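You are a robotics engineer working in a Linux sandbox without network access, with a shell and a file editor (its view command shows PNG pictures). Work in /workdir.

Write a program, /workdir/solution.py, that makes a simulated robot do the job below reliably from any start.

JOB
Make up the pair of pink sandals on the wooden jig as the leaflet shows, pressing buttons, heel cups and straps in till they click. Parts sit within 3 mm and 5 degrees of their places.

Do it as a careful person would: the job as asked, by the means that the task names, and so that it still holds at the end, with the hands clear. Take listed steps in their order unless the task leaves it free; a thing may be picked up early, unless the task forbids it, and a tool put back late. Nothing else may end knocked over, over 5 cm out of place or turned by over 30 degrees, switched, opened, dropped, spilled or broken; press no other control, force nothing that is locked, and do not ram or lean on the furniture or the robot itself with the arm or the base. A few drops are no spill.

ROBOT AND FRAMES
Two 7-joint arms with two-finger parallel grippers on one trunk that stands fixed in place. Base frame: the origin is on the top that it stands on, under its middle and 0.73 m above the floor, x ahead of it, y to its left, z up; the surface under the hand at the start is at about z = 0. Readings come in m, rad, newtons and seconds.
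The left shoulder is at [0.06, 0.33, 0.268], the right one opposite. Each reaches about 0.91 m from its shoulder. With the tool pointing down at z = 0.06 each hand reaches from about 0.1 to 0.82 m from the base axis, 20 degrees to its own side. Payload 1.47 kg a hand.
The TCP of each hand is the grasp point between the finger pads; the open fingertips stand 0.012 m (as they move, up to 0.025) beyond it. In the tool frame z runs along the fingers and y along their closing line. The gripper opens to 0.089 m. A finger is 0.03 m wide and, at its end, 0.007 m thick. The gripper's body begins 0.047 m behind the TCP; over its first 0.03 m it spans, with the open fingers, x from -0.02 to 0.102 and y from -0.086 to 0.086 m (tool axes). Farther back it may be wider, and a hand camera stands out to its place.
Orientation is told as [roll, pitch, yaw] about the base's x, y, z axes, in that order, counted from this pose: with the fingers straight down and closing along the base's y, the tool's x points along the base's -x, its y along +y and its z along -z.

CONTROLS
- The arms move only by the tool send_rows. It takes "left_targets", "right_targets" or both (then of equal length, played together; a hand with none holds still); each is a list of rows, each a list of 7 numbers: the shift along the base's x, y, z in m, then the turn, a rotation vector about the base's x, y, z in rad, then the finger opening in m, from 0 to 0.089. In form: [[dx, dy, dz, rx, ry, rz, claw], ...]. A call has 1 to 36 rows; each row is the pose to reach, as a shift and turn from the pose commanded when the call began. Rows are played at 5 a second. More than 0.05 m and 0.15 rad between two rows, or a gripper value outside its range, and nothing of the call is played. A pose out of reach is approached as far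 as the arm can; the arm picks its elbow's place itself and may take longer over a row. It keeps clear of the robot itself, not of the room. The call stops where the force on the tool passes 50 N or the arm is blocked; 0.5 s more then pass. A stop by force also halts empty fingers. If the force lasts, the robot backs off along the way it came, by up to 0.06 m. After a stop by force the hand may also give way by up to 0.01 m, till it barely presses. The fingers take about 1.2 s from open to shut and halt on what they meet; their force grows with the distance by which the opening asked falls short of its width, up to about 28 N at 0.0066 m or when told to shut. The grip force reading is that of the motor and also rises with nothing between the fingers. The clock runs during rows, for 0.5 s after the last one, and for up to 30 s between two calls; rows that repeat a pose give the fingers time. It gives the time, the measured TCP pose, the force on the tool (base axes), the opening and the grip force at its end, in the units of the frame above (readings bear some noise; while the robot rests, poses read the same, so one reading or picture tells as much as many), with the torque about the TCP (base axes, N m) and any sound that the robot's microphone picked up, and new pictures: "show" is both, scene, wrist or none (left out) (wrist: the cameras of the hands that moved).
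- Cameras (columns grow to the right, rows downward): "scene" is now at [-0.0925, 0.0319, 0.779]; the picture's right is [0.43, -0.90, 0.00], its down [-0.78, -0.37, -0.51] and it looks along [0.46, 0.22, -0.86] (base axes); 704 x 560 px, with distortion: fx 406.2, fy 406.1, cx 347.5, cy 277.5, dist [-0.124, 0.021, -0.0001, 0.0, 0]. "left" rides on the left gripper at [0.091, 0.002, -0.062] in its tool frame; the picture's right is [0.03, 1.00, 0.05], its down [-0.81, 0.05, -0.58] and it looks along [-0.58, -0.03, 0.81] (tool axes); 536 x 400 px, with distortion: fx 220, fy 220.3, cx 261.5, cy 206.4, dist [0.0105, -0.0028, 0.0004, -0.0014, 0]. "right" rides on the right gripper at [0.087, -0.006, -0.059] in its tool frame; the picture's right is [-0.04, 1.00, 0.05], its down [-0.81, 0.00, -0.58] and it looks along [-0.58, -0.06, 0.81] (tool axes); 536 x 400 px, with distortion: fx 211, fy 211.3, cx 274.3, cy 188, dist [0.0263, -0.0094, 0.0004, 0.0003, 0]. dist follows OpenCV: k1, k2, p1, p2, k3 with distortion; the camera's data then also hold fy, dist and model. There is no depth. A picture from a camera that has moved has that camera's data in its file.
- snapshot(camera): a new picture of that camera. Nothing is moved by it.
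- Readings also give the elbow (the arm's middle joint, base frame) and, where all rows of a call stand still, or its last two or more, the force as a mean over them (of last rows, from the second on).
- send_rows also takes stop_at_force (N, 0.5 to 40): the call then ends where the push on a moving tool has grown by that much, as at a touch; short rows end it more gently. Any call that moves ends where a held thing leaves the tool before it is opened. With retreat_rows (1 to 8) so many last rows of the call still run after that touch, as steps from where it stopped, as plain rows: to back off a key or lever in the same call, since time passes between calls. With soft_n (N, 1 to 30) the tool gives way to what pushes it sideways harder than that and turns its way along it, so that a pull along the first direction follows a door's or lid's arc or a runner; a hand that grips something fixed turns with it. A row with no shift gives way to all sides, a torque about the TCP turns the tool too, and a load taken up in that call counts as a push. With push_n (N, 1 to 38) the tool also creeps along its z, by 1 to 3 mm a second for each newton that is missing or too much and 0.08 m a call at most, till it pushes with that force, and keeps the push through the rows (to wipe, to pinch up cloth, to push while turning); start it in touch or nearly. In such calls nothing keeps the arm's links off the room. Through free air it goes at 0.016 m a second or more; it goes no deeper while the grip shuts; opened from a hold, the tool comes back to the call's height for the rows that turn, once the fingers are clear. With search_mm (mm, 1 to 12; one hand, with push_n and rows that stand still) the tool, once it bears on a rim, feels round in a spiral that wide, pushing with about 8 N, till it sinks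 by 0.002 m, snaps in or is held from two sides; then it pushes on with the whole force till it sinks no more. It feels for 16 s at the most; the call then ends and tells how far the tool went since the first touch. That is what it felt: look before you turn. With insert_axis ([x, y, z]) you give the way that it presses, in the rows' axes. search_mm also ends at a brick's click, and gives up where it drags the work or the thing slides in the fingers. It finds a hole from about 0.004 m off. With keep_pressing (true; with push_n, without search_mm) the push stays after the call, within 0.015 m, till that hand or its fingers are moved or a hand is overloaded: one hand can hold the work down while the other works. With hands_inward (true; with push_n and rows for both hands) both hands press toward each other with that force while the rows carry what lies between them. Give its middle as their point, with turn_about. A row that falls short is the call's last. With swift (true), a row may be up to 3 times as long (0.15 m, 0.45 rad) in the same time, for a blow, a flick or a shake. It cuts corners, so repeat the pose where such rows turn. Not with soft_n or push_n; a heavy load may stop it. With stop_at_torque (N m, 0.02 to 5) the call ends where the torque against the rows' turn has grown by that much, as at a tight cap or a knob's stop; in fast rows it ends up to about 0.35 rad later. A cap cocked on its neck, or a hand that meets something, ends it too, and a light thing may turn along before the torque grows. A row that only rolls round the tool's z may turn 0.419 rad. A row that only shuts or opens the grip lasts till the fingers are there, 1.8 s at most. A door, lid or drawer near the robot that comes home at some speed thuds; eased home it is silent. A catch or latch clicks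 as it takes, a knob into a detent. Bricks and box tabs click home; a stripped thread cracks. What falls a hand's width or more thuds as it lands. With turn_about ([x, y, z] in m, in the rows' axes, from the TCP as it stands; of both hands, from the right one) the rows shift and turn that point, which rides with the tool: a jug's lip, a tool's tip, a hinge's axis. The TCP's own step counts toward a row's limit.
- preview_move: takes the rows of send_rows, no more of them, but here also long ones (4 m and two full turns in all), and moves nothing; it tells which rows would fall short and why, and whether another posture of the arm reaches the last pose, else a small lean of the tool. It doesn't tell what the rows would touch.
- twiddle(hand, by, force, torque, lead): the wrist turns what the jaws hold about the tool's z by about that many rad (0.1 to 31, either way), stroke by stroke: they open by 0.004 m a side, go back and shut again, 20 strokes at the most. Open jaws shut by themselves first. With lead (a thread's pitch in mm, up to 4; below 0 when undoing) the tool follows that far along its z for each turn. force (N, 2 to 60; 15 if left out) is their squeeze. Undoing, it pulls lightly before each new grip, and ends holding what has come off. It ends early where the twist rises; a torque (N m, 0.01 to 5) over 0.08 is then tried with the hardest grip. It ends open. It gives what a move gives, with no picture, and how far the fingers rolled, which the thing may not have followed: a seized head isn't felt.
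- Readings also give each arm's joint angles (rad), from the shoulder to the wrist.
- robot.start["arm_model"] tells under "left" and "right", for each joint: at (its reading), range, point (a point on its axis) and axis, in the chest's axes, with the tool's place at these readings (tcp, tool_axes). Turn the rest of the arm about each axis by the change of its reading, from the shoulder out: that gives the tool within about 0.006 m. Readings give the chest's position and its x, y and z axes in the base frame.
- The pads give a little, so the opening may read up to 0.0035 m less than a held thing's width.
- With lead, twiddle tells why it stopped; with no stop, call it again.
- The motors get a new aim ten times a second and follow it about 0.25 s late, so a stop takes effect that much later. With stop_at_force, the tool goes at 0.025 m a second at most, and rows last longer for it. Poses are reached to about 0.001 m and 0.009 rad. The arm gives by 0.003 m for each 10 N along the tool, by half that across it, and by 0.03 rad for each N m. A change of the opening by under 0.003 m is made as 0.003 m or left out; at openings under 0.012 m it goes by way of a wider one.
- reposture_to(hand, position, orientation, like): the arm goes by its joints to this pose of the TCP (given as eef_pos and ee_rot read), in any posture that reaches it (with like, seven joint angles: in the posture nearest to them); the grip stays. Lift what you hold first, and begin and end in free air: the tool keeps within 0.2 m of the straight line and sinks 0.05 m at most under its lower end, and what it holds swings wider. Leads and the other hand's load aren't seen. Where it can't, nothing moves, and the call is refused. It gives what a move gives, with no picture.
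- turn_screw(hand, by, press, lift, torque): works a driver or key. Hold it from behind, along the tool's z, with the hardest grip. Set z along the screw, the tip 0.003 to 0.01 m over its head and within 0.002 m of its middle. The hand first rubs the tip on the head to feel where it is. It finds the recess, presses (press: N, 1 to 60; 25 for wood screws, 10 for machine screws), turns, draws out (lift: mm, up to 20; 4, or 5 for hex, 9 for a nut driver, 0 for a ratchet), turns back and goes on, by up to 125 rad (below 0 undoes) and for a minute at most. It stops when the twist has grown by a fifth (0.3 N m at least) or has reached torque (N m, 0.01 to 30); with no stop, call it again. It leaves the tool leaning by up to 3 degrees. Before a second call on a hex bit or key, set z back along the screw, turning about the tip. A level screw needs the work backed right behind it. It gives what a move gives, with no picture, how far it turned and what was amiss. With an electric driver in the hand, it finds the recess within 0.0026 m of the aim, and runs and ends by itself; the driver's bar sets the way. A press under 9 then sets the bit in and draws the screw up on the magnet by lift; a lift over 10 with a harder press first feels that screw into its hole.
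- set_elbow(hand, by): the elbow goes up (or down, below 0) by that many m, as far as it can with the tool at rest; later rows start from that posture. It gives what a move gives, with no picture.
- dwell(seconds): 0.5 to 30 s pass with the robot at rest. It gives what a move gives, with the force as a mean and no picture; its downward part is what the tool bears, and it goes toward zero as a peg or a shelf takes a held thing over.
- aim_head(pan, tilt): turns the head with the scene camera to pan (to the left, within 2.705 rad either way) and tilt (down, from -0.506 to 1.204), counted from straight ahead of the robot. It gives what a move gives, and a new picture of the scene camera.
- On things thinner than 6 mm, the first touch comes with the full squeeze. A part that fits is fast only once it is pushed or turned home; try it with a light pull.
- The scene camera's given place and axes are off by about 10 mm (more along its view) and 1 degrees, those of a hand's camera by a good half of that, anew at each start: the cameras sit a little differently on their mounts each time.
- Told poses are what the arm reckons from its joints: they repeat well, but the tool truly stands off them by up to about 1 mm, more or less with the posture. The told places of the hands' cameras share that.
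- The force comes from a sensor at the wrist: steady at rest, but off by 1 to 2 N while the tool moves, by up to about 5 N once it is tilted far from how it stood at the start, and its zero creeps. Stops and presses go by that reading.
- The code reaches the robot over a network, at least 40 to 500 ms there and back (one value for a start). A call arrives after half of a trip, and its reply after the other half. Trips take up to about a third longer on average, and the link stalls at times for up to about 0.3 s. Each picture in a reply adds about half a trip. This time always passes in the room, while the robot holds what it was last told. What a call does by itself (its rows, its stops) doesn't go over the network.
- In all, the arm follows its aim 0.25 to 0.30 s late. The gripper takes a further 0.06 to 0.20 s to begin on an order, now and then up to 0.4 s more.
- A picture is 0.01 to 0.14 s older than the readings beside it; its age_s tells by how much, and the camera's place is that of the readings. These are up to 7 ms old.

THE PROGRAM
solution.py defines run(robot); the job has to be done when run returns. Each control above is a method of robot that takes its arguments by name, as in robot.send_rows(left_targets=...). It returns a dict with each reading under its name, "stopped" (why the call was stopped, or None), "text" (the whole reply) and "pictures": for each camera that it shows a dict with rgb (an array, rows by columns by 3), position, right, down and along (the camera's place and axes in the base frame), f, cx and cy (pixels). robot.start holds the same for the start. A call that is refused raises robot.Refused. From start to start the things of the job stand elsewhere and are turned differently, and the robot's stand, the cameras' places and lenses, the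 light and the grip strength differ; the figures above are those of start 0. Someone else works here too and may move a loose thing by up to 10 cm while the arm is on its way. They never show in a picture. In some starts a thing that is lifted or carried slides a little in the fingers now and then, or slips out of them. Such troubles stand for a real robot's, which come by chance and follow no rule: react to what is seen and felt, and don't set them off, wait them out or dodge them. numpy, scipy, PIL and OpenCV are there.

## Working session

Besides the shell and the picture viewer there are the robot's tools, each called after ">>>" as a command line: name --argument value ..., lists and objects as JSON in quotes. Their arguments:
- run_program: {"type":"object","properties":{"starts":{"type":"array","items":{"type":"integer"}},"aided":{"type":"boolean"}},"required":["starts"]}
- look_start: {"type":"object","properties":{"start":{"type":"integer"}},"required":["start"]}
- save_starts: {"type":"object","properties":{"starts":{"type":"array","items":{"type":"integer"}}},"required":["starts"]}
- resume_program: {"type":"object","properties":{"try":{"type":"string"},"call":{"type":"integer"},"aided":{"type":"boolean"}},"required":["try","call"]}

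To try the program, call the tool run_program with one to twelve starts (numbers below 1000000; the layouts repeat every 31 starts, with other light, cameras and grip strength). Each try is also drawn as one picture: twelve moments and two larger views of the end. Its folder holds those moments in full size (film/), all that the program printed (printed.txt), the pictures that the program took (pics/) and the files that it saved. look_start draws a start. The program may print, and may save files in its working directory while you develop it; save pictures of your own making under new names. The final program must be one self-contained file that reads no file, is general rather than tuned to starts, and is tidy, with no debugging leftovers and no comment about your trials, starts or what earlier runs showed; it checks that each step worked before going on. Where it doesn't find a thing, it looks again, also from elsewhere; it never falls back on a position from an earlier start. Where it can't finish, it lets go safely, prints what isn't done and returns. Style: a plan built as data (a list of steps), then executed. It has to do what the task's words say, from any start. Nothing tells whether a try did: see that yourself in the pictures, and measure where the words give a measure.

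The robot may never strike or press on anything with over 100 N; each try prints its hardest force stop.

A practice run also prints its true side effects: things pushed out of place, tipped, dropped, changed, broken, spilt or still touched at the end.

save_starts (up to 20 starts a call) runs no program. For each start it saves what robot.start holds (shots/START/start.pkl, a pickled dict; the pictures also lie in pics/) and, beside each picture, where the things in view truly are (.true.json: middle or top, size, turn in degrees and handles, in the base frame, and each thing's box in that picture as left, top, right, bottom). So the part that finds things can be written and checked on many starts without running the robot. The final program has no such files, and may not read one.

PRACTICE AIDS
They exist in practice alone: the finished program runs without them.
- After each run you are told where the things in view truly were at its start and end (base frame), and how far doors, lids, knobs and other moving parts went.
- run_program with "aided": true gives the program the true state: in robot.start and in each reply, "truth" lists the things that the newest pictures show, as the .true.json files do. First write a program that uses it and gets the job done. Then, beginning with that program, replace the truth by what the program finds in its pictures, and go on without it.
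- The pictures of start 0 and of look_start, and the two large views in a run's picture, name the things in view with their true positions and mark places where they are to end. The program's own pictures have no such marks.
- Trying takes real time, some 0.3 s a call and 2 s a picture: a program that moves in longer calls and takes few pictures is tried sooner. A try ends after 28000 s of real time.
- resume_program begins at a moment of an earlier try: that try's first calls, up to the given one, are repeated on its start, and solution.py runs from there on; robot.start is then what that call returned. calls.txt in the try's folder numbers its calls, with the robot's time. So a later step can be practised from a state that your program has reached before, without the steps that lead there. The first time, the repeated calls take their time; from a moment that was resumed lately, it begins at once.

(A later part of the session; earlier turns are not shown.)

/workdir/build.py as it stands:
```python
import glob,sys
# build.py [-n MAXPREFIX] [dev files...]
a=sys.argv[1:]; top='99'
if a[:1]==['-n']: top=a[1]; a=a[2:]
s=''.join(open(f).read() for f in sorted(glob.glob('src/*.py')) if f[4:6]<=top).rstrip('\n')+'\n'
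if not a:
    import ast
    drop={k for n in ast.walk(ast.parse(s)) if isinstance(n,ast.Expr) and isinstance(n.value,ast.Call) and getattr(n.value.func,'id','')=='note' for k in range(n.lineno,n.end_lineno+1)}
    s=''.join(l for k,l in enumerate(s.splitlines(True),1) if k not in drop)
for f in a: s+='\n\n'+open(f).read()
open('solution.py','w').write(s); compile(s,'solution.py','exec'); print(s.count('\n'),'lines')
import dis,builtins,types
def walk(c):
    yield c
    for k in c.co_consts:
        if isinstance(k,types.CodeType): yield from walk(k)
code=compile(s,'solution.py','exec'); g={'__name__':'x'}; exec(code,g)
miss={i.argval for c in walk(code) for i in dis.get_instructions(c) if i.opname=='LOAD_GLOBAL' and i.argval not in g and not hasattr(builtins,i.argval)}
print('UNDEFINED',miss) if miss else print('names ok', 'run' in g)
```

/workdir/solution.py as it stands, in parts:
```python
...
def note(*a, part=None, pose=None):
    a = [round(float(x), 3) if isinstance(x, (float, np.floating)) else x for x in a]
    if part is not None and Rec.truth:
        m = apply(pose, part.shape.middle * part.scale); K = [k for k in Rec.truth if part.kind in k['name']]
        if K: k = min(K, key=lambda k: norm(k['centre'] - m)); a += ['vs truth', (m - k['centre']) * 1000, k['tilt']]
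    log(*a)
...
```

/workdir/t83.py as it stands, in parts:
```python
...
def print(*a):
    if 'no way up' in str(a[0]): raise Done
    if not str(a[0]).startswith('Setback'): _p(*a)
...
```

>>> resume_program --try "064_start203" --call 812 --aided true

```text
start 203: the program ran to its end; ended at 1381 s after 93 calls; force stops 0; side effects: none; picture: runs/066_start203/film.png
truly, at the start (base frame, m): left black outsole middle [0.448, 0.567, 0.017], turned -8.0 degrees; left cork midsole middle [0.507, 0.767, 0.006], turned 168.0 degrees; left cream footbed middle [0.391, 0.67, 0.004], turned 4.0 degrees; right black outsole middle [0.384, 0.212, 0.017], turned -15.0 degrees; right cork midsole middle [0.37, 0.115, 0.006], turned -18.0 degrees; right cream footbed middle [0.255, 0.01, 0.004], turned -5.0 degrees; teal cushion button middle [0.245, 0.344, 0.004], turned -2.0 degrees; teal cushion button middle [0.268, 0.566, 0.004], turned 29.0 degrees; pink heel cup middle [0.603, 0.561, 0.024], turned -11.0 degrees; pink buckle strap middle [0.752, 0.612, 0.008], turned -27.0 degrees; pink flower strap middle [0.771, 0.707, 0.009], turned -82.0 degrees; teal cushion button middle [0.321, 0.408, 0.004], turned -120.0 degrees; pink heel cup middle [0.659, -0.004, 0.02], turned -1.0 degrees; pink buckle strap middle [0.677, 0.087, 0.008], turned 152.0 degrees; pink flower strap middle [0.143, 0.198, 0.009], turned -124.0 degrees; blue spacer middle [0.4, -0.066, 0.007], turned -77.0 degrees
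truly, at the end (base frame, m): left black outsole middle [0.498, 0.445, 0.031], turned -12.0 degrees; left cork midsole middle [0.498, 0.445, 0.028], turned -12.0 degrees; left cream footbed middle [0.498, 0.446, 0.039], turned -12.0 degrees; right black outsole middle [0.475, 0.329, 0.031], turned -11.0 degrees; right cork midsole middle [0.475, 0.33, 0.028], turned -10.0 degrees; right cream footbed middle [0.475, 0.329, 0.039], turned -10.0 degrees; teal cushion button middle [0.418, 0.34, 0.049], turned 168.0 degrees; teal cushion button middle [0.442, 0.458, 0.049], turned 176.0 degrees; pink heel cup middle [0.442, 0.458, 0.057], turned -12.0 degrees; pink buckle strap middle [0.492, 0.45, 0.062], turned 168.0 degrees; pink flower strap middle [0.771, 0.707, 0.009], turned -82.0 degrees; teal cushion button middle [0.492, 0.326, 0.049], turned -30.0 degrees; teal cushion button middle [0.516, 0.442, 0.049], turned -152.0 degrees; pink heel cup middle [0.419, 0.339, 0.057], turned -10.0 degrees; pink buckle strap middle [0.677, 0.087, 0.008], turned 152.0 degrees; pink flower strap middle [0.143, 0.198, 0.009], turned -124.0 degrees
Both sandals are made up.
```

```bash
cd /workdir && python build.py && awk 'length>120' solution.py; grep -c "note(" solution.py; grep -n "open(\|pickle\|truth" solution.py; diff final_063.py solution.py; cp solution.py final_067.py
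```

```text
2059 lines
names ok True
0
1510,1511c1510,1511
<         part, (fingers, body) = self.part, hand_points(0)
<         angles = np.array(list(itertools.product(range(0, 360, 20), (5, 20, 35, 50), range(0, 360, 45)))) * DEG
---
>         part, whole, (fingers, body), across = self.part, Relief(self.bench), hand_points(-PLAY), np.cross(Z, way)
>         angles = np.array(list(itertools.product(range(0, 360, 20), (5, 20, 35, 50), range(0, 360, 30)))) * DEG
1513,1523c1513,1528
<         tools = np.array([frame(-turn @ fingers[(fingers @ turn[2]).argmin()], turn) for turn in turns])
<         rear = ((part.middle - part.skin) @ way)[abs((part.middle - part.skin) @ np.cross(Z, way)) < 0.025].max()
<         for back in (0, rear + 0.01, rear + 0.025):
<             start = np.r_[part.middle[:2], part.skin[:, 2].min() + 2 * CLEARANCE] - back * way
<             poses = [frame(start + share * (back + length) * way) @ tools for share in (0, 0.5, 1)]
<             tips, bodies = ([points @ turns.swapaxes(1, 2) + pose[:, None, :3, 3] for pose in poses]
<                             for points in (fingers, body))
<             aside = abs((poses[0] @ (0, 0, 0.02, 1))[:, :3] @ np.cross(Z, way) - part.middle @ np.cross(Z, way))
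<             costs = np.max(list(map(self.hardship, poses, bodies)), 0) + 3 * turns[:, 2, 2] + 40 * aside
<             for arm, number in np.argwhere(np.isfinite(costs) & (self.relief.sunk(np.hstack(tips), SNUG) < 0)):
<                 yield Stroke(self.arms[arm], poses[0][number], poses[-1][number], costs[arm, number])
---
>         tools = np.array([frame(-np.r_[turn[:2, 2] * 0.02, (fingers @ turn[2]).min()], turn) for turn in turns])
>         fingers, body = (points @ turns.swapaxes(1, 2) + tools[:, None, :3, 3] for points in (fingers, body))
>         rear = ((part.middle - part.skin) @ way)[abs((part.middle - part.skin) @ across) < 0.025].max()
>         backs, low = (0, rear / 3, rear * 2 / 3, rear + 0.015, rear + 0.03), part.skin[:, 2].min() + 2 * CLEARANCE
>         for back, aside, height in itertools.product(backs, (0, -0.005, 0.005), (low, part.middle[2])):
>             start = np.r_[part.middle[:2], height] - back * way + aside * across
>             spots = np.linspace(start, start + (back + length) * way, 3)
>             clear = np.flatnonzero(whole.sunk(fingers + start, SNUG) < 0)
>             for spot in spots[1:]:
>                 clear = clear[self.relief.sunk(fingers[clear] + spot, SNUG) < 0]
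>             costs = np.max([self.hardship(frame(spot) @ tools[clear], body[clear] + spot) for spot in spots], 0)
>             costs += np.interp(whole.sunk(fingers[clear] + start, NEAR), (-CLEARANCE, 0.005), (0, 1.5))
>             costs += 3 * turns[clear, 2, 2] + 40 * (abs(aside) + height - low)
>             for arm, number in np.argwhere(np.isfinite(costs)):
>                 first, last = (frame(spot) @ tools[clear[number]] for spot in spots[::2])
>                 yield Stroke(self.arms[arm], first, last, costs[arm, number])
1527c1532
<         part, whole, fingers, strokes = self.part, Relief(self.bench), hand_points(0)[0], []
---
>         part, strokes = self.part, []
1534,1536c1539
<         strokes = (stroke for stroke in sorted(strokes, key=lambda stroke: stroke.cost)
<                    if whole.sunk(apply(stroke.first, fingers), NEAR) < 0)
<         return next((stroke for stroke in itertools.islice(strokes, 200)
---
>         return next((stroke for stroke in sorted(strokes, key=lambda stroke: stroke.cost)[:200]
1661a1665
>             ups = [here] + [at_height(arm.pose, CRUISING_HEIGHT + extra) for extra in (0.02, -0.04, -0.1)]
1663c1667
<             if posture is None or not self.follow(arm, here, arm.solve(here, arm.joints)):
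---
>             if posture is None or not any(self.follow(arm, up, arm.solve(up, arm.joints)) for up in ups):
```

>>> run_program --starts '[209,210,211,212,213,214,215,216,217,218,219,220]' --aided false

```text
start 209: the program ran to its end; ended at 1281 s after 987 calls; force stops 0; side effects: none; picture: runs/067_start209/film.png
truly, at the start (base frame, m): left black outsole middle [0.128, 0.078, 0.01], turned -65.0 degrees; left cork midsole middle [0.292, 0.283, -0.002], turned 7.0 degrees; left cream footbed middle [0.208, 0.371, -0.004], turned 10.0 degrees; right black outsole middle [0.332, -0.187, 0.01], turned 19.0 degrees; right cork midsole middle [0.337, -0.288, -0.002], turned 28.0 degrees; right cream footbed middle [0.293, -0.412, -0.004], turned 28.0 degrees; teal cushion button middle [0.292, 0.181, -0.004], turned 175.0 degrees; teal cushion button middle [0.205, -0.043, -0.004], turned 115.0 degrees; pink heel cup middle [0.457, 0.199, 0.017], turned 6.0 degrees; pink buckle strap middle [0.549, 0.383, 0.001], turned 1.0 degrees; pink flower strap middle [0.582, 0.308, 0.002], turned 147.0 degrees; teal cushion button middle [0.244, -0.044, -0.004], turned 145.0 degrees; teal cushion button middle [0.224, 0.069, -0.004], turned -134.0 degrees; pink heel cup middle [0.64, -0.356, 0.013], turned -152.0 degrees; pink buckle strap middle [0.616, -0.226, 0.001], turned -21.0 degrees; pink flower strap middle [0.518, -0.356, 0.017], turned 6.0 degrees
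truly, at the end (base frame, m): left black outsole middle [0.39, 0.059, 0.024], turned 6.0 degrees; left cork midsole middle [0.39, 0.059, 0.021], turned 6.0 degrees; left cream footbed middle [0.39, 0.06, 0.033], turned 6.0 degrees; right black outsole middle [0.404, -0.06, 0.024], turned 5.0 degrees; right cork midsole middle [0.404, -0.06, 0.021], turned 5.0 degrees; right cream footbed middle [0.403, -0.06, 0.033], turned 5.0 degrees; teal cushion button middle [0.332, 0.054, 0.042], turned -139.0 degrees; teal cushion button middle [0.422, -0.059, 0.042], turned -17.0 degrees; pink heel cup middle [0.332, 0.054, 0.051], turned 6.0 degrees; pink buckle strap middle [0.383, 0.062, 0.056], turned 6.0 degrees; pink flower strap middle [0.432, 0.064, 0.05], turned 6.0 degrees; teal cushion button middle [0.345, -0.065, 0.042], turned -157.0 degrees; teal cushion button middle [0.409, 0.062, 0.042], turned 110.0 degrees; pink heel cup middle [0.345, -0.066, 0.051], turned 5.0 degrees; pink buckle strap middle [0.397, -0.064, 0.056], turned 5.0 degrees; pink flower strap middle [0.445, -0.056, 0.05], turned 5.0 degrees
Both sandals are made up.

start 210: the program ran to its end; ended at 1431 s after 1113 calls; force stops 0; side effects: none; picture: runs/067_start210/film.png
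truly, at the start (base frame, m): left black outsole middle [0.263, 0.208, 0.013], turned 0.0 degrees; left cork midsole middle [0.242, 0.339, 0.001], turned 6.0 degrees; left cream footbed middle [0.223, 0.425, -0.001], turned 11.0 degrees; right black outsole middle [0.21, -0.147, 0.013], turned -165.0 degrees; right cork midsole middle [0.337, -0.218, 0.001], turned 3.0 degrees; right cream footbed middle [0.277, -0.343, -0.001], turned -8.0 degrees; teal cushion button middle [0.09, 0.209, -0.001], turned -120.0 degrees; teal cushion button middle [0.11, 0.074, -0.001], turned -10.0 degrees; pink heel cup middle [0.419, 0.252, 0.02], turned 6.0 degrees; pink buckle strap middle [0.488, 0.489, 0.004], turned -176.0 degrees; pink flower strap middle [0.552, 0.355, 0.005], turned -22.0 degrees; teal cushion button middle [0.112, -0.004, -0.001], turned 53.0 degrees; teal cushion button middle [0.167, -0.003, -0.001], turned -141.0 degrees; pink heel cup middle [0.554, -0.262, 0.016], turned -79.0 degrees; pink buckle strap middle [0.656, -0.293, 0.004], turned -180.0 degrees; pink flower strap middle [0.369, -0.097, 0.005], turned -31.0 degrees
truly, at the end (base frame, m): left black outsole middle [0.353, 0.113, 0.027], turned 6.0 degrees; left cork midsole middle [0.353, 0.113, 0.025], turned 6.0 degrees; left cream footbed middle [0.353, 0.113, 0.036], turned 6.0 degrees; right black outsole middle [0.366, -0.007, 0.027], turned 6.0 degrees; right cork midsole middle [0.366, -0.007, 0.025], turned 6.0 degrees; right cream footbed middle [0.365, -0.008, 0.036], turned 6.0 degrees; teal cushion button middle [0.294, 0.107, 0.046], turned -3.0 degrees; teal cushion button middle [0.371, 0.115, 0.046], turned 81.0 degrees; pink heel cup middle [0.295, 0.107, 0.054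], turned 7.0 degrees; pink buckle strap middle [0.346, 0.115, 0.059], turned 6.0 degrees; pink flower strap middle [0.395, 0.117, 0.054], turned 6.0 degrees; teal cushion button middle [0.307, -0.014, 0.046], turned 10.0 degrees; teal cushion button middle [0.384, -0.006, 0.046], turned 46.0 degrees; pink heel cup middle [0.307, -0.014, 0.054], turned 6.0 degrees; pink buckle strap middle [0.359, -0.011, 0.059], turned 6.0 degrees; pink flower strap middle [0.408, -0.003, 0.054], turned 6.0 degrees
Setback: the midsole or something beside it stopped the fingers
Setback: stopped in row 1 (left hand): the held thing left the tool; the commanded pose is now the measured one
Setback: stopped in row 7 (right hand): the held thing left the tool; the commanded pose is now the measured one
Setback: the button wasn't where it was expected
Setback: stopped in row 6 (left hand): the held thing left the tool; the commanded pose is now the measured one
Setback: stopped in row 16 (right hand): the held thing left the tool; the commanded pose is now the measured one
Both sandals are made up.

start 211: the program ran to its end; ended at 1295 s after 903 calls; force stops 0; side effects: none; picture: runs/067_start211/film.png
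truly, at the start (base frame, m): left black outsole middle [0.336, 0.181, 0.008], turned 26.0 degrees; left cork midsole middle [0.357, 0.296, -0.003], turned -8.0 degrees; left cream footbed middle [0.2, -0.383, -0.005], turned 165.0 degrees; right black outsole middle [0.303, -0.196, 0.008], turned -15.0 degrees; right cork midsole middle [0.234, -0.282, -0.003], turned -15.0 degrees; right cream footbed middle [0.295, 0.407, -0.005], turned 173.0 degrees; teal cushion button middle [0.223, 0.03, -0.005], turned -40.0 degrees; teal cushion button middle [0.183, -0.063, -0.005], turned 30.0 degrees; pink heel cup middle [0.101, 0.173, 0.01], turned 8.0 degrees; pink buckle strap middle [0.612, 0.221, 0.0], turned 156.0 degrees; pink flower strap middle [0.588, 0.341, 0.0], turned 180.0 degrees; teal cushion button middle [0.167, 0.083, -0.005], turned -38.0 degrees; teal cushion button middle [0.258, -0.034, -0.005], turned -95.0 degrees; pink heel cup middle [0.581, -0.308, 0.01], turned -42.0 degrees; pink buckle strap middle [0.43, -0.292, 0.02], turned -8.0 degrees; pink flower strap middle [0.567, -0.462, 0.0], turned -47.0 degrees
truly, at the end (base frame, m): left black outsole middle [0.392, 0.048, 0.021], turned -9.0 degrees; left cork midsole middle [0.392, 0.048, 0.019], turned -9.0 degrees; left cream footbed middle [0.391, 0.049, 0.029], turned -9.0 degrees; right black outsole middle [0.376, -0.062, 0.021], turned -8.0 degrees; right cork midsole middle [0.377, -0.061, 0.019], turned -8.0 degrees; right cream footbed middle [0.376, -0.061, 0.029], turned -7.0 degrees; teal cushion button middle [0.409, 0.046, 0.038], turned 6.0 degrees; teal cushion button middle [0.322, -0.055, 0.038], turned 129.0 degrees; pink heel cup middle [0.338, 0.057, 0.045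], turned -9.0 degrees; pink buckle strap middle [0.385, 0.052, 0.05], turned -9.0 degrees; pink flower strap middle [0.43, 0.042, 0.045], turned -9.0 degrees; teal cushion button middle [0.338, 0.057, 0.038], turned 20.0 degrees; teal cushion button middle [0.393, -0.064, 0.038], turned 153.0 degrees; pink heel cup middle [0.322, -0.055, 0.045], turned -7.0 degrees; pink buckle strap middle [0.369, -0.063, 0.05], turned -7.0 degrees; pink flower strap middle [0.414, -0.066, 0.045], turned -8.0 degrees
Setback: stopped in row 14 (left hand): the held thing left the tool; the commanded pose is now the measured one
Both sandals are made up.

start 212: the program ran to its end; ended at 1376 s after 1001 calls; force stops 0; side effects: none; picture: runs/067_start212/film.png
truly, at the start (base frame, m): left black outsole middle [0.245, 0.654, 0.016], turned 8.0 degrees; left cork midsole middle [0.164, 0.738, 0.004], turned 9.0 degrees; left cream footbed middle [0.278, 0.061, 0.002], turned -139.0 degrees; right black outsole middle [0.286, 0.296, 0.016], turned 1.0 degrees; right cork midsole middle [0.299, 0.188, 0.004], turned 12.0 degrees; right cream footbed middle [0.202, 0.856, 0.002], turned -178.0 degrees; teal cushion button middle [0.006, 0.525, 0.002], turned 21.0 degrees; teal cushion button middle [0.15, 0.561, 0.002], turned -7.0 degrees; pink heel cup middle [0.064, 0.513, 0.019], turned 19.0 degrees; pink buckle strap middle [0.491, 0.824, 0.007], turned -32.0 degrees; pink flower strap middle [0.376, 0.853, 0.023], turned 6.0 degrees; teal cushion button middle [0.076, 0.624, 0.002], turned -138.0 degrees; teal cushion button middle [0.151, 0.442, 0.002], turned 55.0 degrees; pink heel cup middle [0.429, 0.298, 0.023], turned 6.0 degrees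; pink buckle strap middle [0.443, 0.214, 0.029], turned 6.0 degrees; pink flower strap middle [0.571, 0.21, 0.008], turned -48.0 degrees
truly, at the end (base frame, m): left black outsole middle [0.322, 0.539, 0.03], turned 6.0 degrees; left cork midsole middle [0.322, 0.538, 0.028], turned 6.0 degrees; left cream footbed middle [0.322, 0.539, 0.039], turned 6.0 degrees; right black outsole middle [0.336, 0.417, 0.03], turned 7.0 degrees; right cork midsole middle [0.335, 0.416, 0.028], turned 6.0 degrees; right cream footbed middle [0.335, 0.416, 0.039], turned 6.0 degrees; teal cushion button middle [0.354, 0.419, 0.049], turned 59.0 degrees; teal cushion button middle [0.341, 0.541, 0.049], turned -58.0 degrees; pink heel cup middle [0.263, 0.533, 0.057], turned 7.0 degrees; pink buckle strap middle [0.314, 0.541, 0.063], turned 6.0 degrees; pink flower strap middle [0.365, 0.543, 0.057], turned 6.0 degrees; teal cushion button middle [0.263, 0.533, 0.049], turned -165.0 degrees; teal cushion button middle [0.276, 0.409, 0.049], turned 179.0 degrees; pink heel cup middle [0.276, 0.409, 0.057], turned 6.0 degrees; pink buckle strap middle [0.328, 0.413, 0.063], turned 7.0 degrees; pink flower strap middle [0.378, 0.422, 0.057], turned 6.0 degrees
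Setback: it found no way there; nothing moved
Setback: it found no way there; nothing moved
Setback: it found no way there; nothing moved
Setback: it found no way there; nothing moved
Both sandals are made up.

start 213: the program ran to its end; ended at 1087 s after 804 calls; force stops 0; side effects: none; picture: runs/067_start213/film.png
truly, at the start (base frame, m): left black outsole middle [0.433, 0.44, 0.013], turned -23.0 degrees; left cork midsole middle [0.298, 0.004, 0.001], turned 167.0 degrees; left cream footbed middle [0.48, 0.616, -0.001], turned -26.0 degrees; right black outsole middle [0.291, 0.101, 0.013], turned -23.0 degrees; right cork midsole middle [0.458, 0.529, 0.001], turned 163.0 degrees; right cream footbed middle [0.278, -0.098, -0.001], turned 10.0 degrees; teal cushion button middle [0.3, 0.461, -0.001], turned -19.0 degrees; teal cushion button middle [0.182, 0.265, -0.001], turned 148.0 degrees; pink heel cup middle [0.583, 0.416, 0.02], turned -13.0 degrees; pink buckle strap middle [0.607, 0.497, 0.026], turned -13.0 degrees; pink flower strap middle [0.741, 0.479, 0.005], turned 164.0 degrees; teal cushion button middle [0.314, 0.189, -0.001], turned 161.0 degrees; teal cushion button middle [0.261, 0.294, -0.001], turned 139.0 degrees; pink heel cup middle [0.54, -0.114, 0.016], turned 164.0 degrees; pink buckle strap middle [0.484, -0.039, 0.026], turned -13.0 degrees; pink flower strap middle [0.463, -0.129, 0.02], turned -13.0 degrees
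truly, at the end (base frame, m): left black outsole middle [0.475, 0.308, 0.027], turned -12.0 degrees; left cork midsole middle [0.475, 0.309, 0.025], turned -12.0 degrees; left cream footbed middle [0.476, 0.309, 0.036], turned -12.0 degrees; right black outsole middle [0.448, 0.189, 0.027], turned -13.0 degrees; right cork midsole middle [0.448, 0.189, 0.025], turned -13.0 degrees; right cream footbed middle [0.447, 0.189, 0.036], turned -13.0 degrees; teal cushion button middle [0.417, 0.321, 0.046], turned -143.0 degrees; pink heel cup middle [0.418, 0.321, 0.054], turned -12.0 degrees; pink buckle strap middle [0.469, 0.313, 0.06], turned -12.0 degrees; pink flower strap middle [0.518, 0.299, 0.054], turned 168.0 degrees; teal cushion button middle [0.39, 0.202, 0.046], turned -104.0 degrees; teal cushion button middle [0.493, 0.305, 0.046], turned -70.0 degrees; pink heel cup middle [0.39, 0.202, 0.054], turned -13.0 degrees; pink buckle strap middle [0.44, 0.188, 0.06], turned -13.0 degrees; pink flower strap middle [0.489, 0.18, 0.054], turned -13.0 degrees; finisher leaflet middle [0.514, -0.569, 0.12], turned -103.0 degrees
Setback: the outsole wasn't where it was expected
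Setback: stopped in row 2 (left hand): the held thing left the tool; the commanded pose is now the measured one
Both sandals are made up.

start 214: the program ran to its end; ended at 1236 s after 979 calls; force stops 0; side effects: none; picture: runs/067_start214/film.png
truly, at the start (base frame, m): left black outsole middle [0.389, 0.482, 0.015], turned 9.0 degrees; left cork midsole middle [0.417, 0.595, 0.003], turned -22.0 degrees; left cream footbed middle [0.489, 0.717, 0.0], turned -90.0 degrees; right black outsole middle [0.361, 0.122, 0.015], turned -18.0 degrees; right cork midsole middle [0.347, 0.018, 0.003], turned -15.0 degrees; right cream footbed middle [0.239, -0.081, 0.0], turned -27.0 degrees; teal cushion button middle [0.266, 0.314, 0.001], turned -49.0 degrees; teal cushion button middle [0.211, 0.129, 0.001], turned 147.0 degrees; pink heel cup middle [0.723, 0.535, 0.017], turned -15.0 degrees; pink buckle strap middle [0.711, 0.644, 0.006], turned 158.0 degrees; pink flower strap middle [0.611, 0.654, 0.022], turned -9.0 degrees; teal cushion button middle [0.17, 0.25, 0.001], turned -22.0 degrees; teal cushion button middle [0.242, 0.281, 0.001], turned 15.0 degrees; pink heel cup middle [0.626, 0.005, 0.017], turned 132.0 degrees; pink buckle strap middle [0.328, 0.327, 0.006], turned 78.0 degrees; pink flower strap middle [0.11, 0.175, 0.006], turned 66.0 degrees
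truly, at the end (base frame, m): left black outsole middle [0.476, 0.365, 0.029], turned -10.0 degrees; left cork midsole middle [0.476, 0.365, 0.027], turned -10.0 degrees; left cream footbed middle [0.476, 0.364, 0.038], turned -10.0 degrees; right black outsole middle [0.457, 0.242, 0.029], turned -10.0 degrees; right cork midsole middle [0.456, 0.242, 0.027], turned -10.0 degrees; right cream footbed middle [0.456, 0.243, 0.038], turned -10.0 degrees; teal cushion button middle [0.416, 0.375, 0.048], turned 132.0 degrees; teal cushion button middle [0.397, 0.252, 0.048], turned 29.0 degrees; pink heel cup middle [0.417, 0.375, 0.057], turned -10.0 degrees; pink buckle strap middle [0.469, 0.369, 0.062], turned -9.0 degrees; pink flower strap middle [0.519, 0.357, 0.057], turned -10.0 degrees; teal cushion button middle [0.475, 0.239, 0.048], turned 164.0 degrees; teal cushion button middle [0.495, 0.362, 0.048], turned -90.0 degrees; pink heel cup middle [0.397, 0.252, 0.057], turned -10.0 degrees; pink buckle strap middle [0.449, 0.241, 0.062], turned -10.0 degrees; pink flower strap middle [0.5, 0.236, 0.057], turned -10.0 degrees
Setback: the midsole has left the fingers
Setback: stopped in row 2 (right hand): the held thing left the tool; the commanded pose is now the measured one
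Setback: stopped in row 5 (right hand): the held thing left the tool; the commanded pose is now the measured one
Both sandals are made up.

start 215: the program ran to its end; ended at 1749 s after 1547 calls; force stops 0; side effects: none; picture: runs/067_start215/film.png
truly, at the start (base frame, m): left black outsole middle [0.237, 0.232, 0.013], turned 11.0 degrees; left cork midsole middle [0.318, 0.331, 0.002], turned -21.0 degrees; left cream footbed middle [0.256, -0.237, 0.0], turned -15.0 degrees; right black outsole middle [0.282, -0.111, 0.013], turned -27.0 degrees; right cork midsole middle [0.21, -0.331, 0.002], turned -13.0 degrees; right cream footbed middle [0.351, 0.448, 0.0], turned 2.0 degrees; teal cushion button middle [0.079, 0.031, 0.0], turned 151.0 degrees; pink heel cup middle [0.466, 0.252, 0.019], turned -5.0 degrees; pink buckle strap middle [0.478, 0.329, 0.024], turned -5.0 degrees; pink flower strap middle [0.562, 0.388, 0.005], turned -164.0 degrees; teal cushion button middle [0.167, 0.148, 0.0], turned -22.0 degrees; teal cushion button middle [0.228, -0.02, 0.0], turned 7.0 degrees; pink heel cup middle [0.433, -0.141, 0.019], turned -5.0 degrees; pink buckle strap middle [0.114, -0.167, 0.004], turned 95.0 degrees; pink flower strap middle [0.346, -0.363, 0.005], turned -9.0 degrees; sandal leaflet middle [0.602, 0.042, 0.119], turned -95.0 degrees
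truly, at the end (base frame, m): left black outsole middle [0.374, 0.119, 0.026], turned -4.0 degrees; left cork midsole middle [0.374, 0.119, 0.024], turned -4.0 degrees; left cream footbed middle [0.374, 0.118, 0.034], turned -4.0 degrees; right black outsole middle [0.351, 0.015, 0.034], turned 10.0 degrees; right cork midsole middle [0.352, 0.016, 0.032], turned 10.0 degrees; right cream footbed middle [0.352, 0.013, 0.042], turned 10.0 degrees; teal cushion button middle [0.298, 0.0, 0.052], turned -12.0 degrees; teal cushion button middle [0.391, 0.118, 0.043], turned -154.0 degrees; pink heel cup middle [0.466, 0.252, 0.019], turned -5.0 degrees; pink buckle strap middle [0.478, 0.329, 0.024], turned -5.0 degrees; pink flower strap middle [0.562, 0.388, 0.005], turned -164.0 degrees; teal cushion button middle [0.319, 0.123, 0.043], turned -169.0 degrees; teal cushion button middle [0.214, 0.033, 0.0], turned 3.0 degrees; pink heel cup middle [0.433, -0.141, 0.019], turned -5.0 degrees; pink buckle strap middle [0.114, -0.167, 0.004], turned 95.0 degrees; pink flower strap middle [0.346, -0.363, 0.005], turned -9.0 degrees
Setback: the fingers didn't close on the button
Setback: the button didn't go onto its seat
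Setback: the button didn't go onto its seat
Setback: the button didn't go onto its seat
Setback: the button didn't go onto its seat
Setback: the button didn't go onto its seat
Setback: the button didn't go onto its seat
Setback: the button didn't go onto its seat
Setback: the button didn't go onto its seat
Setback: the button didn't go onto its seat
Setback: the button didn't go onto its seat
Setback: the button didn't go onto its seat
Setback: the button didn't go onto its seat
Setback: the button didn't go onto its seat
Not done: place the button of the right sandal; press the button of the right sandal; place the heel cup of the left sandal; press the heel cup of the left sandal; place the heel cup of the right sandal; press the heel cup of the right sandal; place the buckle strap of the left sandal; press the buckle strap of the left sandal; place the buckle strap of the right sandal; press the buckle strap of the right sandal; place the flower strap of the left sandal; press the flower strap of the left sandal; place the flower strap of the right sandal; press the flower strap of the right sandal

start 216: the program ran to its end; ended at 1215 s after 944 calls; force stops 0; side effects: none; picture: runs/067_start216/film.png
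truly, at the start (base frame, m): left black outsole middle [0.202, 0.432, 0.01], turned -6.0 degrees; left cork midsole middle [0.237, -0.107, -0.002], turned -25.0 degrees; left cream footbed middle [0.455, 0.648, -0.004], turned -4.0 degrees; right black outsole middle [0.21, 0.266, 0.01], turned -112.0 degrees; right cork midsole middle [0.335, 0.009, -0.002], turned 168.0 degrees; right cream footbed middle [0.419, 0.549, -0.004], turned 170.0 degrees; teal cushion button middle [0.359, 0.097, -0.004], turned -67.0 degrees; pink heel cup middle [0.496, 0.431, 0.013], turned -122.0 degrees; pink buckle strap middle [0.616, 0.681, 0.001], turned 136.0 degrees; pink flower strap middle [0.765, 0.54, 0.002], turned -100.0 degrees; teal cushion button middle [0.287, 0.268, -0.004], turned 50.0 degrees; teal cushion button middle [0.082, 0.162, -0.004], turned 39.0 degrees; pink heel cup middle [0.487, 0.056, 0.018], turned -14.0 degrees; pink buckle strap middle [0.282, 0.141, 0.001], turned 127.0 degrees; pink flower strap middle [0.529, -0.142, 0.002], turned -87.0 degrees; sandal leaflet middle [0.681, 0.203, 0.117], turned -104.0 degrees
truly, at the end (base frame, m): left black outsole middle [0.468, 0.32, 0.025], turned -13.0 degrees; left cork midsole middle [0.469, 0.32, 0.022], turned -13.0 degrees; left cream footbed middle [0.468, 0.32, 0.034], turned -13.0 degrees; right black outsole middle [0.438, 0.197, 0.025], turned -14.0 degrees; right cork midsole middle [0.439, 0.197, 0.022], turned -15.0 degrees; right cream footbed middle [0.438, 0.197, 0.034], turned -13.0 degrees; teal cushion button middle [0.379, 0.211, 0.044], turned 19.0 degrees; teal cushion button middle [0.409, 0.334, 0.044], turned -50.0 degrees; pink heel cup middle [0.409, 0.335,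 0.053], turned -13.0 degrees; pink buckle strap middle [0.462, 0.325, 0.058], turned -13.0 degrees; pink flower strap middle [0.511, 0.31, 0.053], turned -13.0 degrees; teal cushion button middle [0.487, 0.316, 0.044], turned -62.0 degrees; pink heel cup middle [0.379, 0.211, 0.053], turned -13.0 degrees; pink buckle strap middle [0.43, 0.196, 0.058], turned -13.0 degrees; pink flower strap middle [0.481, 0.187, 0.053], turned -13.0 degrees; finisher leaflet middle [0.49, -0.568, 0.117], turned -104.0 degrees
Setback: the flower strap wasn't where it was expected
Both sandals are made up.

start 217: the program ran to its end; ended at 1331 s after 985 calls; force stops 0; side effects: none; picture: runs/067_start217/film.png
truly, at the start (base frame, m): left black outsole middle [0.429, 0.542, 0.018], turned 6.0 degrees; left cork midsole middle [0.391, 0.685, 0.006], turned -22.0 degrees; left cream footbed middle [0.473, 0.764, 0.004], turned 152.0 degrees; right black outsole middle [0.363, 0.195, 0.018], turned -11.0 degrees; right cork midsole middle [0.33, 0.114, 0.006], turned -13.0 degrees; right cream footbed middle [0.244, 0.019, 0.004], turned 138.0 degrees; teal cushion button middle [0.253, 0.498, 0.005], turned -126.0 degrees; teal cushion button middle [0.271, 0.614, 0.005], turned 86.0 degrees; pink heel cup middle [0.565, 0.539, 0.026], turned -10.0 degrees; pink buckle strap middle [0.279, 0.418, 0.01], turned 22.0 degrees; pink flower strap middle [0.71, 0.637, 0.01], turned -37.0 degrees; teal cushion button middle [0.297, 0.351, 0.005], turned 119.0 degrees; teal cushion button middle [0.218, 0.448, 0.005], turned -137.0 degrees; pink heel cup middle [0.152, 0.277, 0.021], turned 123.0 degrees; pink buckle strap middle [0.574, 0.068, 0.01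], turned 164.0 degrees; pink flower strap middle [0.583, -0.034, 0.01], turned 38.0 degrees
truly, at the end (base frame, m): left black outsole middle [0.462, 0.425, 0.033], turned -10.0 degrees; left cork midsole middle [0.462, 0.425, 0.03], turned -10.0 degrees; left cream footbed middle [0.461, 0.425, 0.041], turned -10.0 degrees; right black outsole middle [0.44, 0.305, 0.033], turned -11.0 degrees; right cork midsole middle [0.44, 0.305, 0.03], turned -11.0 degrees; right cream footbed middle [0.439, 0.305, 0.041], turned -11.0 degrees; teal cushion button middle [0.48, 0.423, 0.051], turned 150.0 degrees; teal cushion button middle [0.403, 0.436, 0.051], turned 142.0 degrees; pink heel cup middle [0.403, 0.436, 0.059], turned -10.0 degrees; pink buckle strap middle [0.455, 0.43, 0.065], turned -10.0 degrees; pink flower strap middle [0.503, 0.418, 0.059], turned -9.0 degrees; teal cushion button middle [0.381, 0.316, 0.051], turned -54.0 degrees; pink heel cup middle [0.382, 0.316, 0.059], turned -11.0 degrees; pink buckle strap middle [0.432, 0.303, 0.065], turned 169.0 degrees; pink flower strap middle [0.481, 0.297, 0.059], turned 168.0 degrees; finisher leaflet middle [0.541, -0.449, 0.124], turned -100.0 degrees
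Setback: the outsole wasn't where it was expected
Setback: stopped in row 13 (right hand): the held thing left the tool; the commanded pose is now the measured one
Setback: the heel cup has left the fingers
Setback: the arm fell short
Setback: stopped in row 3 (right hand): the arm was blocked (forearm on something outside); the commanded pose is now the measured one
Both sandals are made up.

start 218: the program ran to its end; ended at 1226 s after 827 calls; force stops 0; side effects: none; picture: runs/067_start218/film.png
truly, at the start (base frame, m): left black outsole middle [0.365, 0.506, 0.016], turned -3.0 degrees; left cork midsole middle [0.256, -0.053, 0.003], turned -176.0 degrees; left cream footbed middle [0.459, 0.723, 0.001], turned -17.0 degrees; right black outsole middle [0.291, 0.192, 0.016], turned -11.0 degrees; right cork midsole middle [0.346, 0.08, 0.003], turned -3.0 degrees; right cream footbed middle [0.433, 0.602, 0.001], turned 141.0 degrees; teal cushion button middle [0.27, 0.397, 0.001], turned 48.0 degrees; teal cushion button middle [0.19, 0.251, 0.001], turned 32.0 degrees; pink heel cup middle [0.564, 0.503, 0.023], turned -9.0 degrees; pink buckle strap middle [0.646, 0.606, 0.024], turned 14.0 degrees; pink flower strap middle [0.6, 0.681, 0.023], turned -9.0 degrees; teal cushion button middle [0.178, 0.131, 0.001], turned -163.0 degrees; teal cushion button middle [0.293, 0.44, 0.001], turned 129.0 degrees; pink heel cup middle [0.262, 0.287, 0.018], turned 168.0 degrees; pink buckle strap middle [0.641, 0.033, 0.006], turned 33.0 degrees; pink flower strap middle [0.622, -0.081, 0.007], turned 141.0 degrees
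truly, at the end (base frame, m): left black outsole middle [0.464, 0.392, 0.03], turned -9.0 degrees; left cork midsole middle [0.464, 0.393, 0.028], turned -9.0 degrees; left cream footbed middle [0.464, 0.392, 0.039], turned -9.0 degrees; right black outsole middle [0.444, 0.27, 0.03], turned -9.0 degrees; right cork midsole middle [0.444, 0.27, 0.028], turned -10.0 degrees; right cream footbed middle [0.444, 0.269, 0.039], turned -9.0 degrees; teal cushion button middle [0.483, 0.39, 0.049], turned 28.0 degrees; pink heel cup middle [0.404, 0.402, 0.058], turned -9.0 degrees; pink buckle strap middle [0.457, 0.396, 0.064], turned -9.0 degrees; pink flower strap middle [0.507, 0.385, 0.058], turned 171.0 degrees; teal cushion button middle [0.383, 0.279, 0.049], turned 78.0 degrees; teal cushion button middle [0.404, 0.402, 0.049], turned -29.0 degrees; pink heel cup middle [0.384, 0.278, 0.058], turned -9.0 degrees; pink buckle strap middle [0.436, 0.267, 0.064], turned -9.0 degrees; pink flower strap middle [0.487, 0.263, 0.058], turned 171.0 degrees; finisher leaflet middle [0.556, -0.482, 0.134], turned -99.0 degrees
Both sandals are made up.

start 219: the program ran to its end; ended at 1069 s after 768 calls; force stops 0; side effects: none; picture: runs/067_start219/film.png
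truly, at the start (base frame, m): left black outsole middle [0.327, 0.252, 0.008], turned -10.0 degrees; left cork midsole middle [0.299, -0.208, -0.003], turned -2.0 degrees; left cream footbed middle [0.397, 0.479, -0.005], turned -4.0 degrees; right black outsole middle [0.296, -0.108, 0.008], turned 10.0 degrees; right cork midsole middle [0.384, 0.376, -0.003], turned -34.0 degrees; right cream footbed middle [0.284, -0.313, -0.005], turned -8.0 degrees; teal cushion button middle [0.194, 0.08, -0.005], turned -41.0 degrees; teal cushion button middle [0.143, -0.129, -0.005], turned 73.0 degrees; pink heel cup middle [0.521, 0.266, 0.015], turned -9.0 degrees; pink buckle strap middle [0.627, 0.328, -0.001], turned -122.0 degrees; pink flower strap middle [0.552, 0.431, 0.015], turned -9.0 degrees; teal cushion button middle [0.24, 0.026, -0.005], turned -68.0 degrees; teal cushion button middle [0.133, -0.001, -0.005], turned -35.0 degrees; pink heel cup middle [0.46, -0.12, 0.015], turned -9.0 degrees; pink buckle strap middle [0.571, -0.288, -0.001], turned 104.0 degrees; pink flower strap middle [0.486, -0.319, 0.0], turned 163.0 degrees
truly, at the end (base frame, m): left black outsole middle [0.42, 0.143, 0.021], turned -9.0 degrees; left cork midsole middle [0.42, 0.143, 0.019], turned -9.0 degrees; left cream footbed middle [0.419, 0.143, 0.03], turned -9.0 degrees; right black outsole middle [0.402, 0.028, 0.021], turned -10.0 degrees; right cork midsole middle [0.401, 0.028, 0.019], turned -10.0 degrees; right cream footbed middle [0.402, 0.028, 0.03], turned -11.0 degrees; teal cushion button middle [0.364, 0.152, 0.039], turned 11.0 degrees; teal cushion button middle [0.346, 0.038, 0.039], turned 63.0 degrees; pink heel cup middle [0.364, 0.152,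 0.047], turned -9.0 degrees; pink buckle strap middle [0.413, 0.147, 0.052], turned -9.0 degrees; pink flower strap middle [0.459, 0.136, 0.047], turned -9.0 degrees; teal cushion button middle [0.437, 0.14, 0.039], turned -135.0 degrees; pink heel cup middle [0.347, 0.038, 0.047], turned -11.0 degrees; pink buckle strap middle [0.394, 0.026, 0.052], turned -11.0 degrees; pink flower strap middle [0.442, 0.021, 0.047], turned -11.0 degrees; wooden pressing block middle [0.326, 0.655, 0.024], turned -108.0 degrees
Both sandals are made up.

start 220: the program ran to its end; ended at 1280 s after 956 calls; force stops 0; side effects: none; picture: runs/067_start220/film.png
truly, at the start (base frame, m): left black outsole middle [0.32, 0.23, 0.015], turned -157.0 degrees; left cork midsole middle [0.179, 0.684, 0.004], turned -156.0 degrees; left cream footbed middle [0.196, 0.807, 0.002], turned -4.0 degrees; right black outsole middle [0.278, 0.57, 0.015], turned 168.0 degrees; right cork midsole middle [0.323, 0.131, 0.004], turned 4.0 degrees; right cream footbed middle [0.267, -0.007, 0.002], turned 12.0 degrees; teal cushion button middle [0.242, 0.437, 0.002], turned 74.0 degrees; teal cushion button middle [0.125, 0.199, 0.002], turned 171.0 degrees; pink heel cup middle [0.444, 0.609, 0.022], turned 4.0 degrees; pink buckle strap middle [0.517, 0.821, 0.007], turned 21.0 degrees; pink flower strap middle [0.558, 0.72, 0.007], turned -144.0 degrees; teal cushion button middle [0.242, 0.34, 0.002], turned -41.0 degrees; teal cushion button middle [0.189, 0.468, 0.002], turned 167.0 degrees; pink heel cup middle [0.576, 0.139, 0.018], turned -16.0 degrees; pink buckle strap middle [0.185, 0.138, 0.007], turned -90.0 degrees; pink flower strap middle [0.64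, 0.049, 0.007], turned 138.0 degrees
truly, at the end (base frame, m): left black outsole middle [0.373, 0.47, 0.029], turned 4.0 degrees; left cork midsole middle [0.373, 0.47, 0.027], turned 4.0 degrees; left cream footbed middle [0.372, 0.469, 0.038], turned 4.0 degrees; right black outsole middle [0.381, 0.352, 0.029], turned 3.0 degrees; right cork midsole middle [0.381, 0.352, 0.027], turned 3.0 degrees; right cream footbed middle [0.381, 0.351, 0.038], turned 3.0 degrees; teal cushion button middle [0.391, 0.472, 0.047], turned -128.0 degrees; pink heel cup middle [0.315, 0.466, 0.056], turned 4.0 degrees; pink buckle strap middle [0.365, 0.472, 0.061], turned 4.0 degrees; pink flower strap middle [0.414, 0.472, 0.056], turned 4.0 degrees; teal cushion button middle [0.399, 0.352, 0.047], turned -144.0 degrees; pink heel cup middle [0.323, 0.348, 0.056], turned 3.0 degrees; pink buckle strap middle [0.374, 0.348, 0.061], turned 3.0 degrees; pink flower strap middle [0.423, 0.354, 0.056], turned 3.0 degrees; finisher leaflet middle [0.664, -0.356, 0.132], turned -86.0 degrees; yellow sanding drum middle [0.361, -0.205, 0.011], turned -117.0 degrees
Both sandals are made up.
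```

View /workdir/runs/067_start215/film.png

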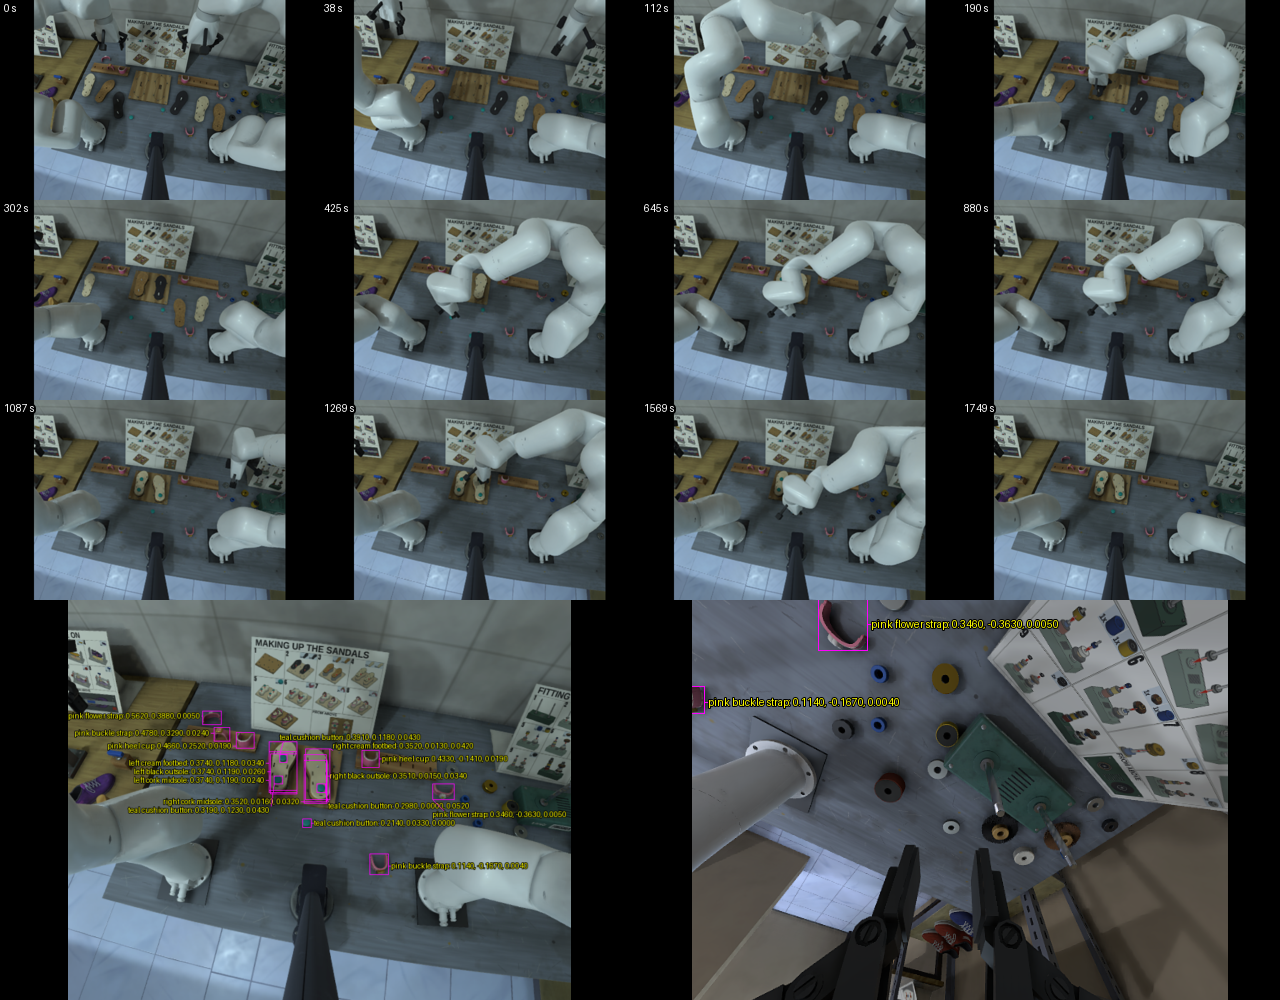

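```bash
cd /workdir && ls runs/067_start215; ls runs/067_start215/pics | wc -l; ls runs/067_start215/pics | head -8; head -5 runs/067_start215/calls.txt | cut -c1-250; grep -n "snap\b\|click\|thud\|stopped" runs/067_start215/calls.txt | head -20 | cut -c1-250
```

```text
calls.txt
film
film.png
pics
printed.txt
solution.py
608
000_left.json
000_left.png
000_right.json
000_right.png
000_scene.json
000_scene.png
008_right.json
008_right.png
1 1.4 s set_elbow
2 1.5 s preview_move
3 3.8 s send_rows
4 3.9 s preview_move
5 5.3 s send_rows
```

```bash
cd /workdir && cat > pm.py <<'E'
# pm.py RUN cols scale from to [step] : mosaic of the program's pictures
import sys,glob,os,cv2,numpy as np
run,cols,sc,a,b=sys.argv[1],int(sys.argv[2]),float(sys.argv[3]),int(sys.argv[4]),int(sys.argv[5]);st=int(sys.argv[6]) if len(sys.argv)>6 else 1
fs=sorted((int(os.path.basename(f).split('_')[0]),f) for f in glob.glob(f'runs/{run}/pics/*.png'));ims=[]
for n,f in [x for x in fs if a<=x[0]<=b][::st]:
    im=cv2.resize(cv2.imread(f),(int(536*sc),int(400*sc)),interpolation=cv2.INTER_AREA);im=(255*(im/255)**.75).astype('u1');cv2.putText(im,os.path.basename(f)[:-4],(4,16),0,.55,(0,255,255),2);ims.append(im)
ims+=[ims[0]*0]*(-len(ims)%cols);cv2.imwrite('v/a.png',np.vstack([np.hstack(ims[i:i+cols]) for i in range(0,len(ims),cols)]));print(len(ims))
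E
python pm.py 067_start215 6 .5 340 520; cat runs/067_start215/pics/008_right.json | head -c 600
```

```text
30
{"position": [0.2319, -0.045, 0.3999], "right": [-0.2439, 0.9692, 0.0345], "down": [0.9302, 0.2238, 0.2907], "along": [0.2741, 0.1031, -0.9562], "f": 199.4, "cx": 272.9, "cy": 200.7, "fy": 199.2, "dist": [-0.0229, 0.0035, 0.0004, -0.0003, 0], "model": "radial", "age_s": 0.03}
```

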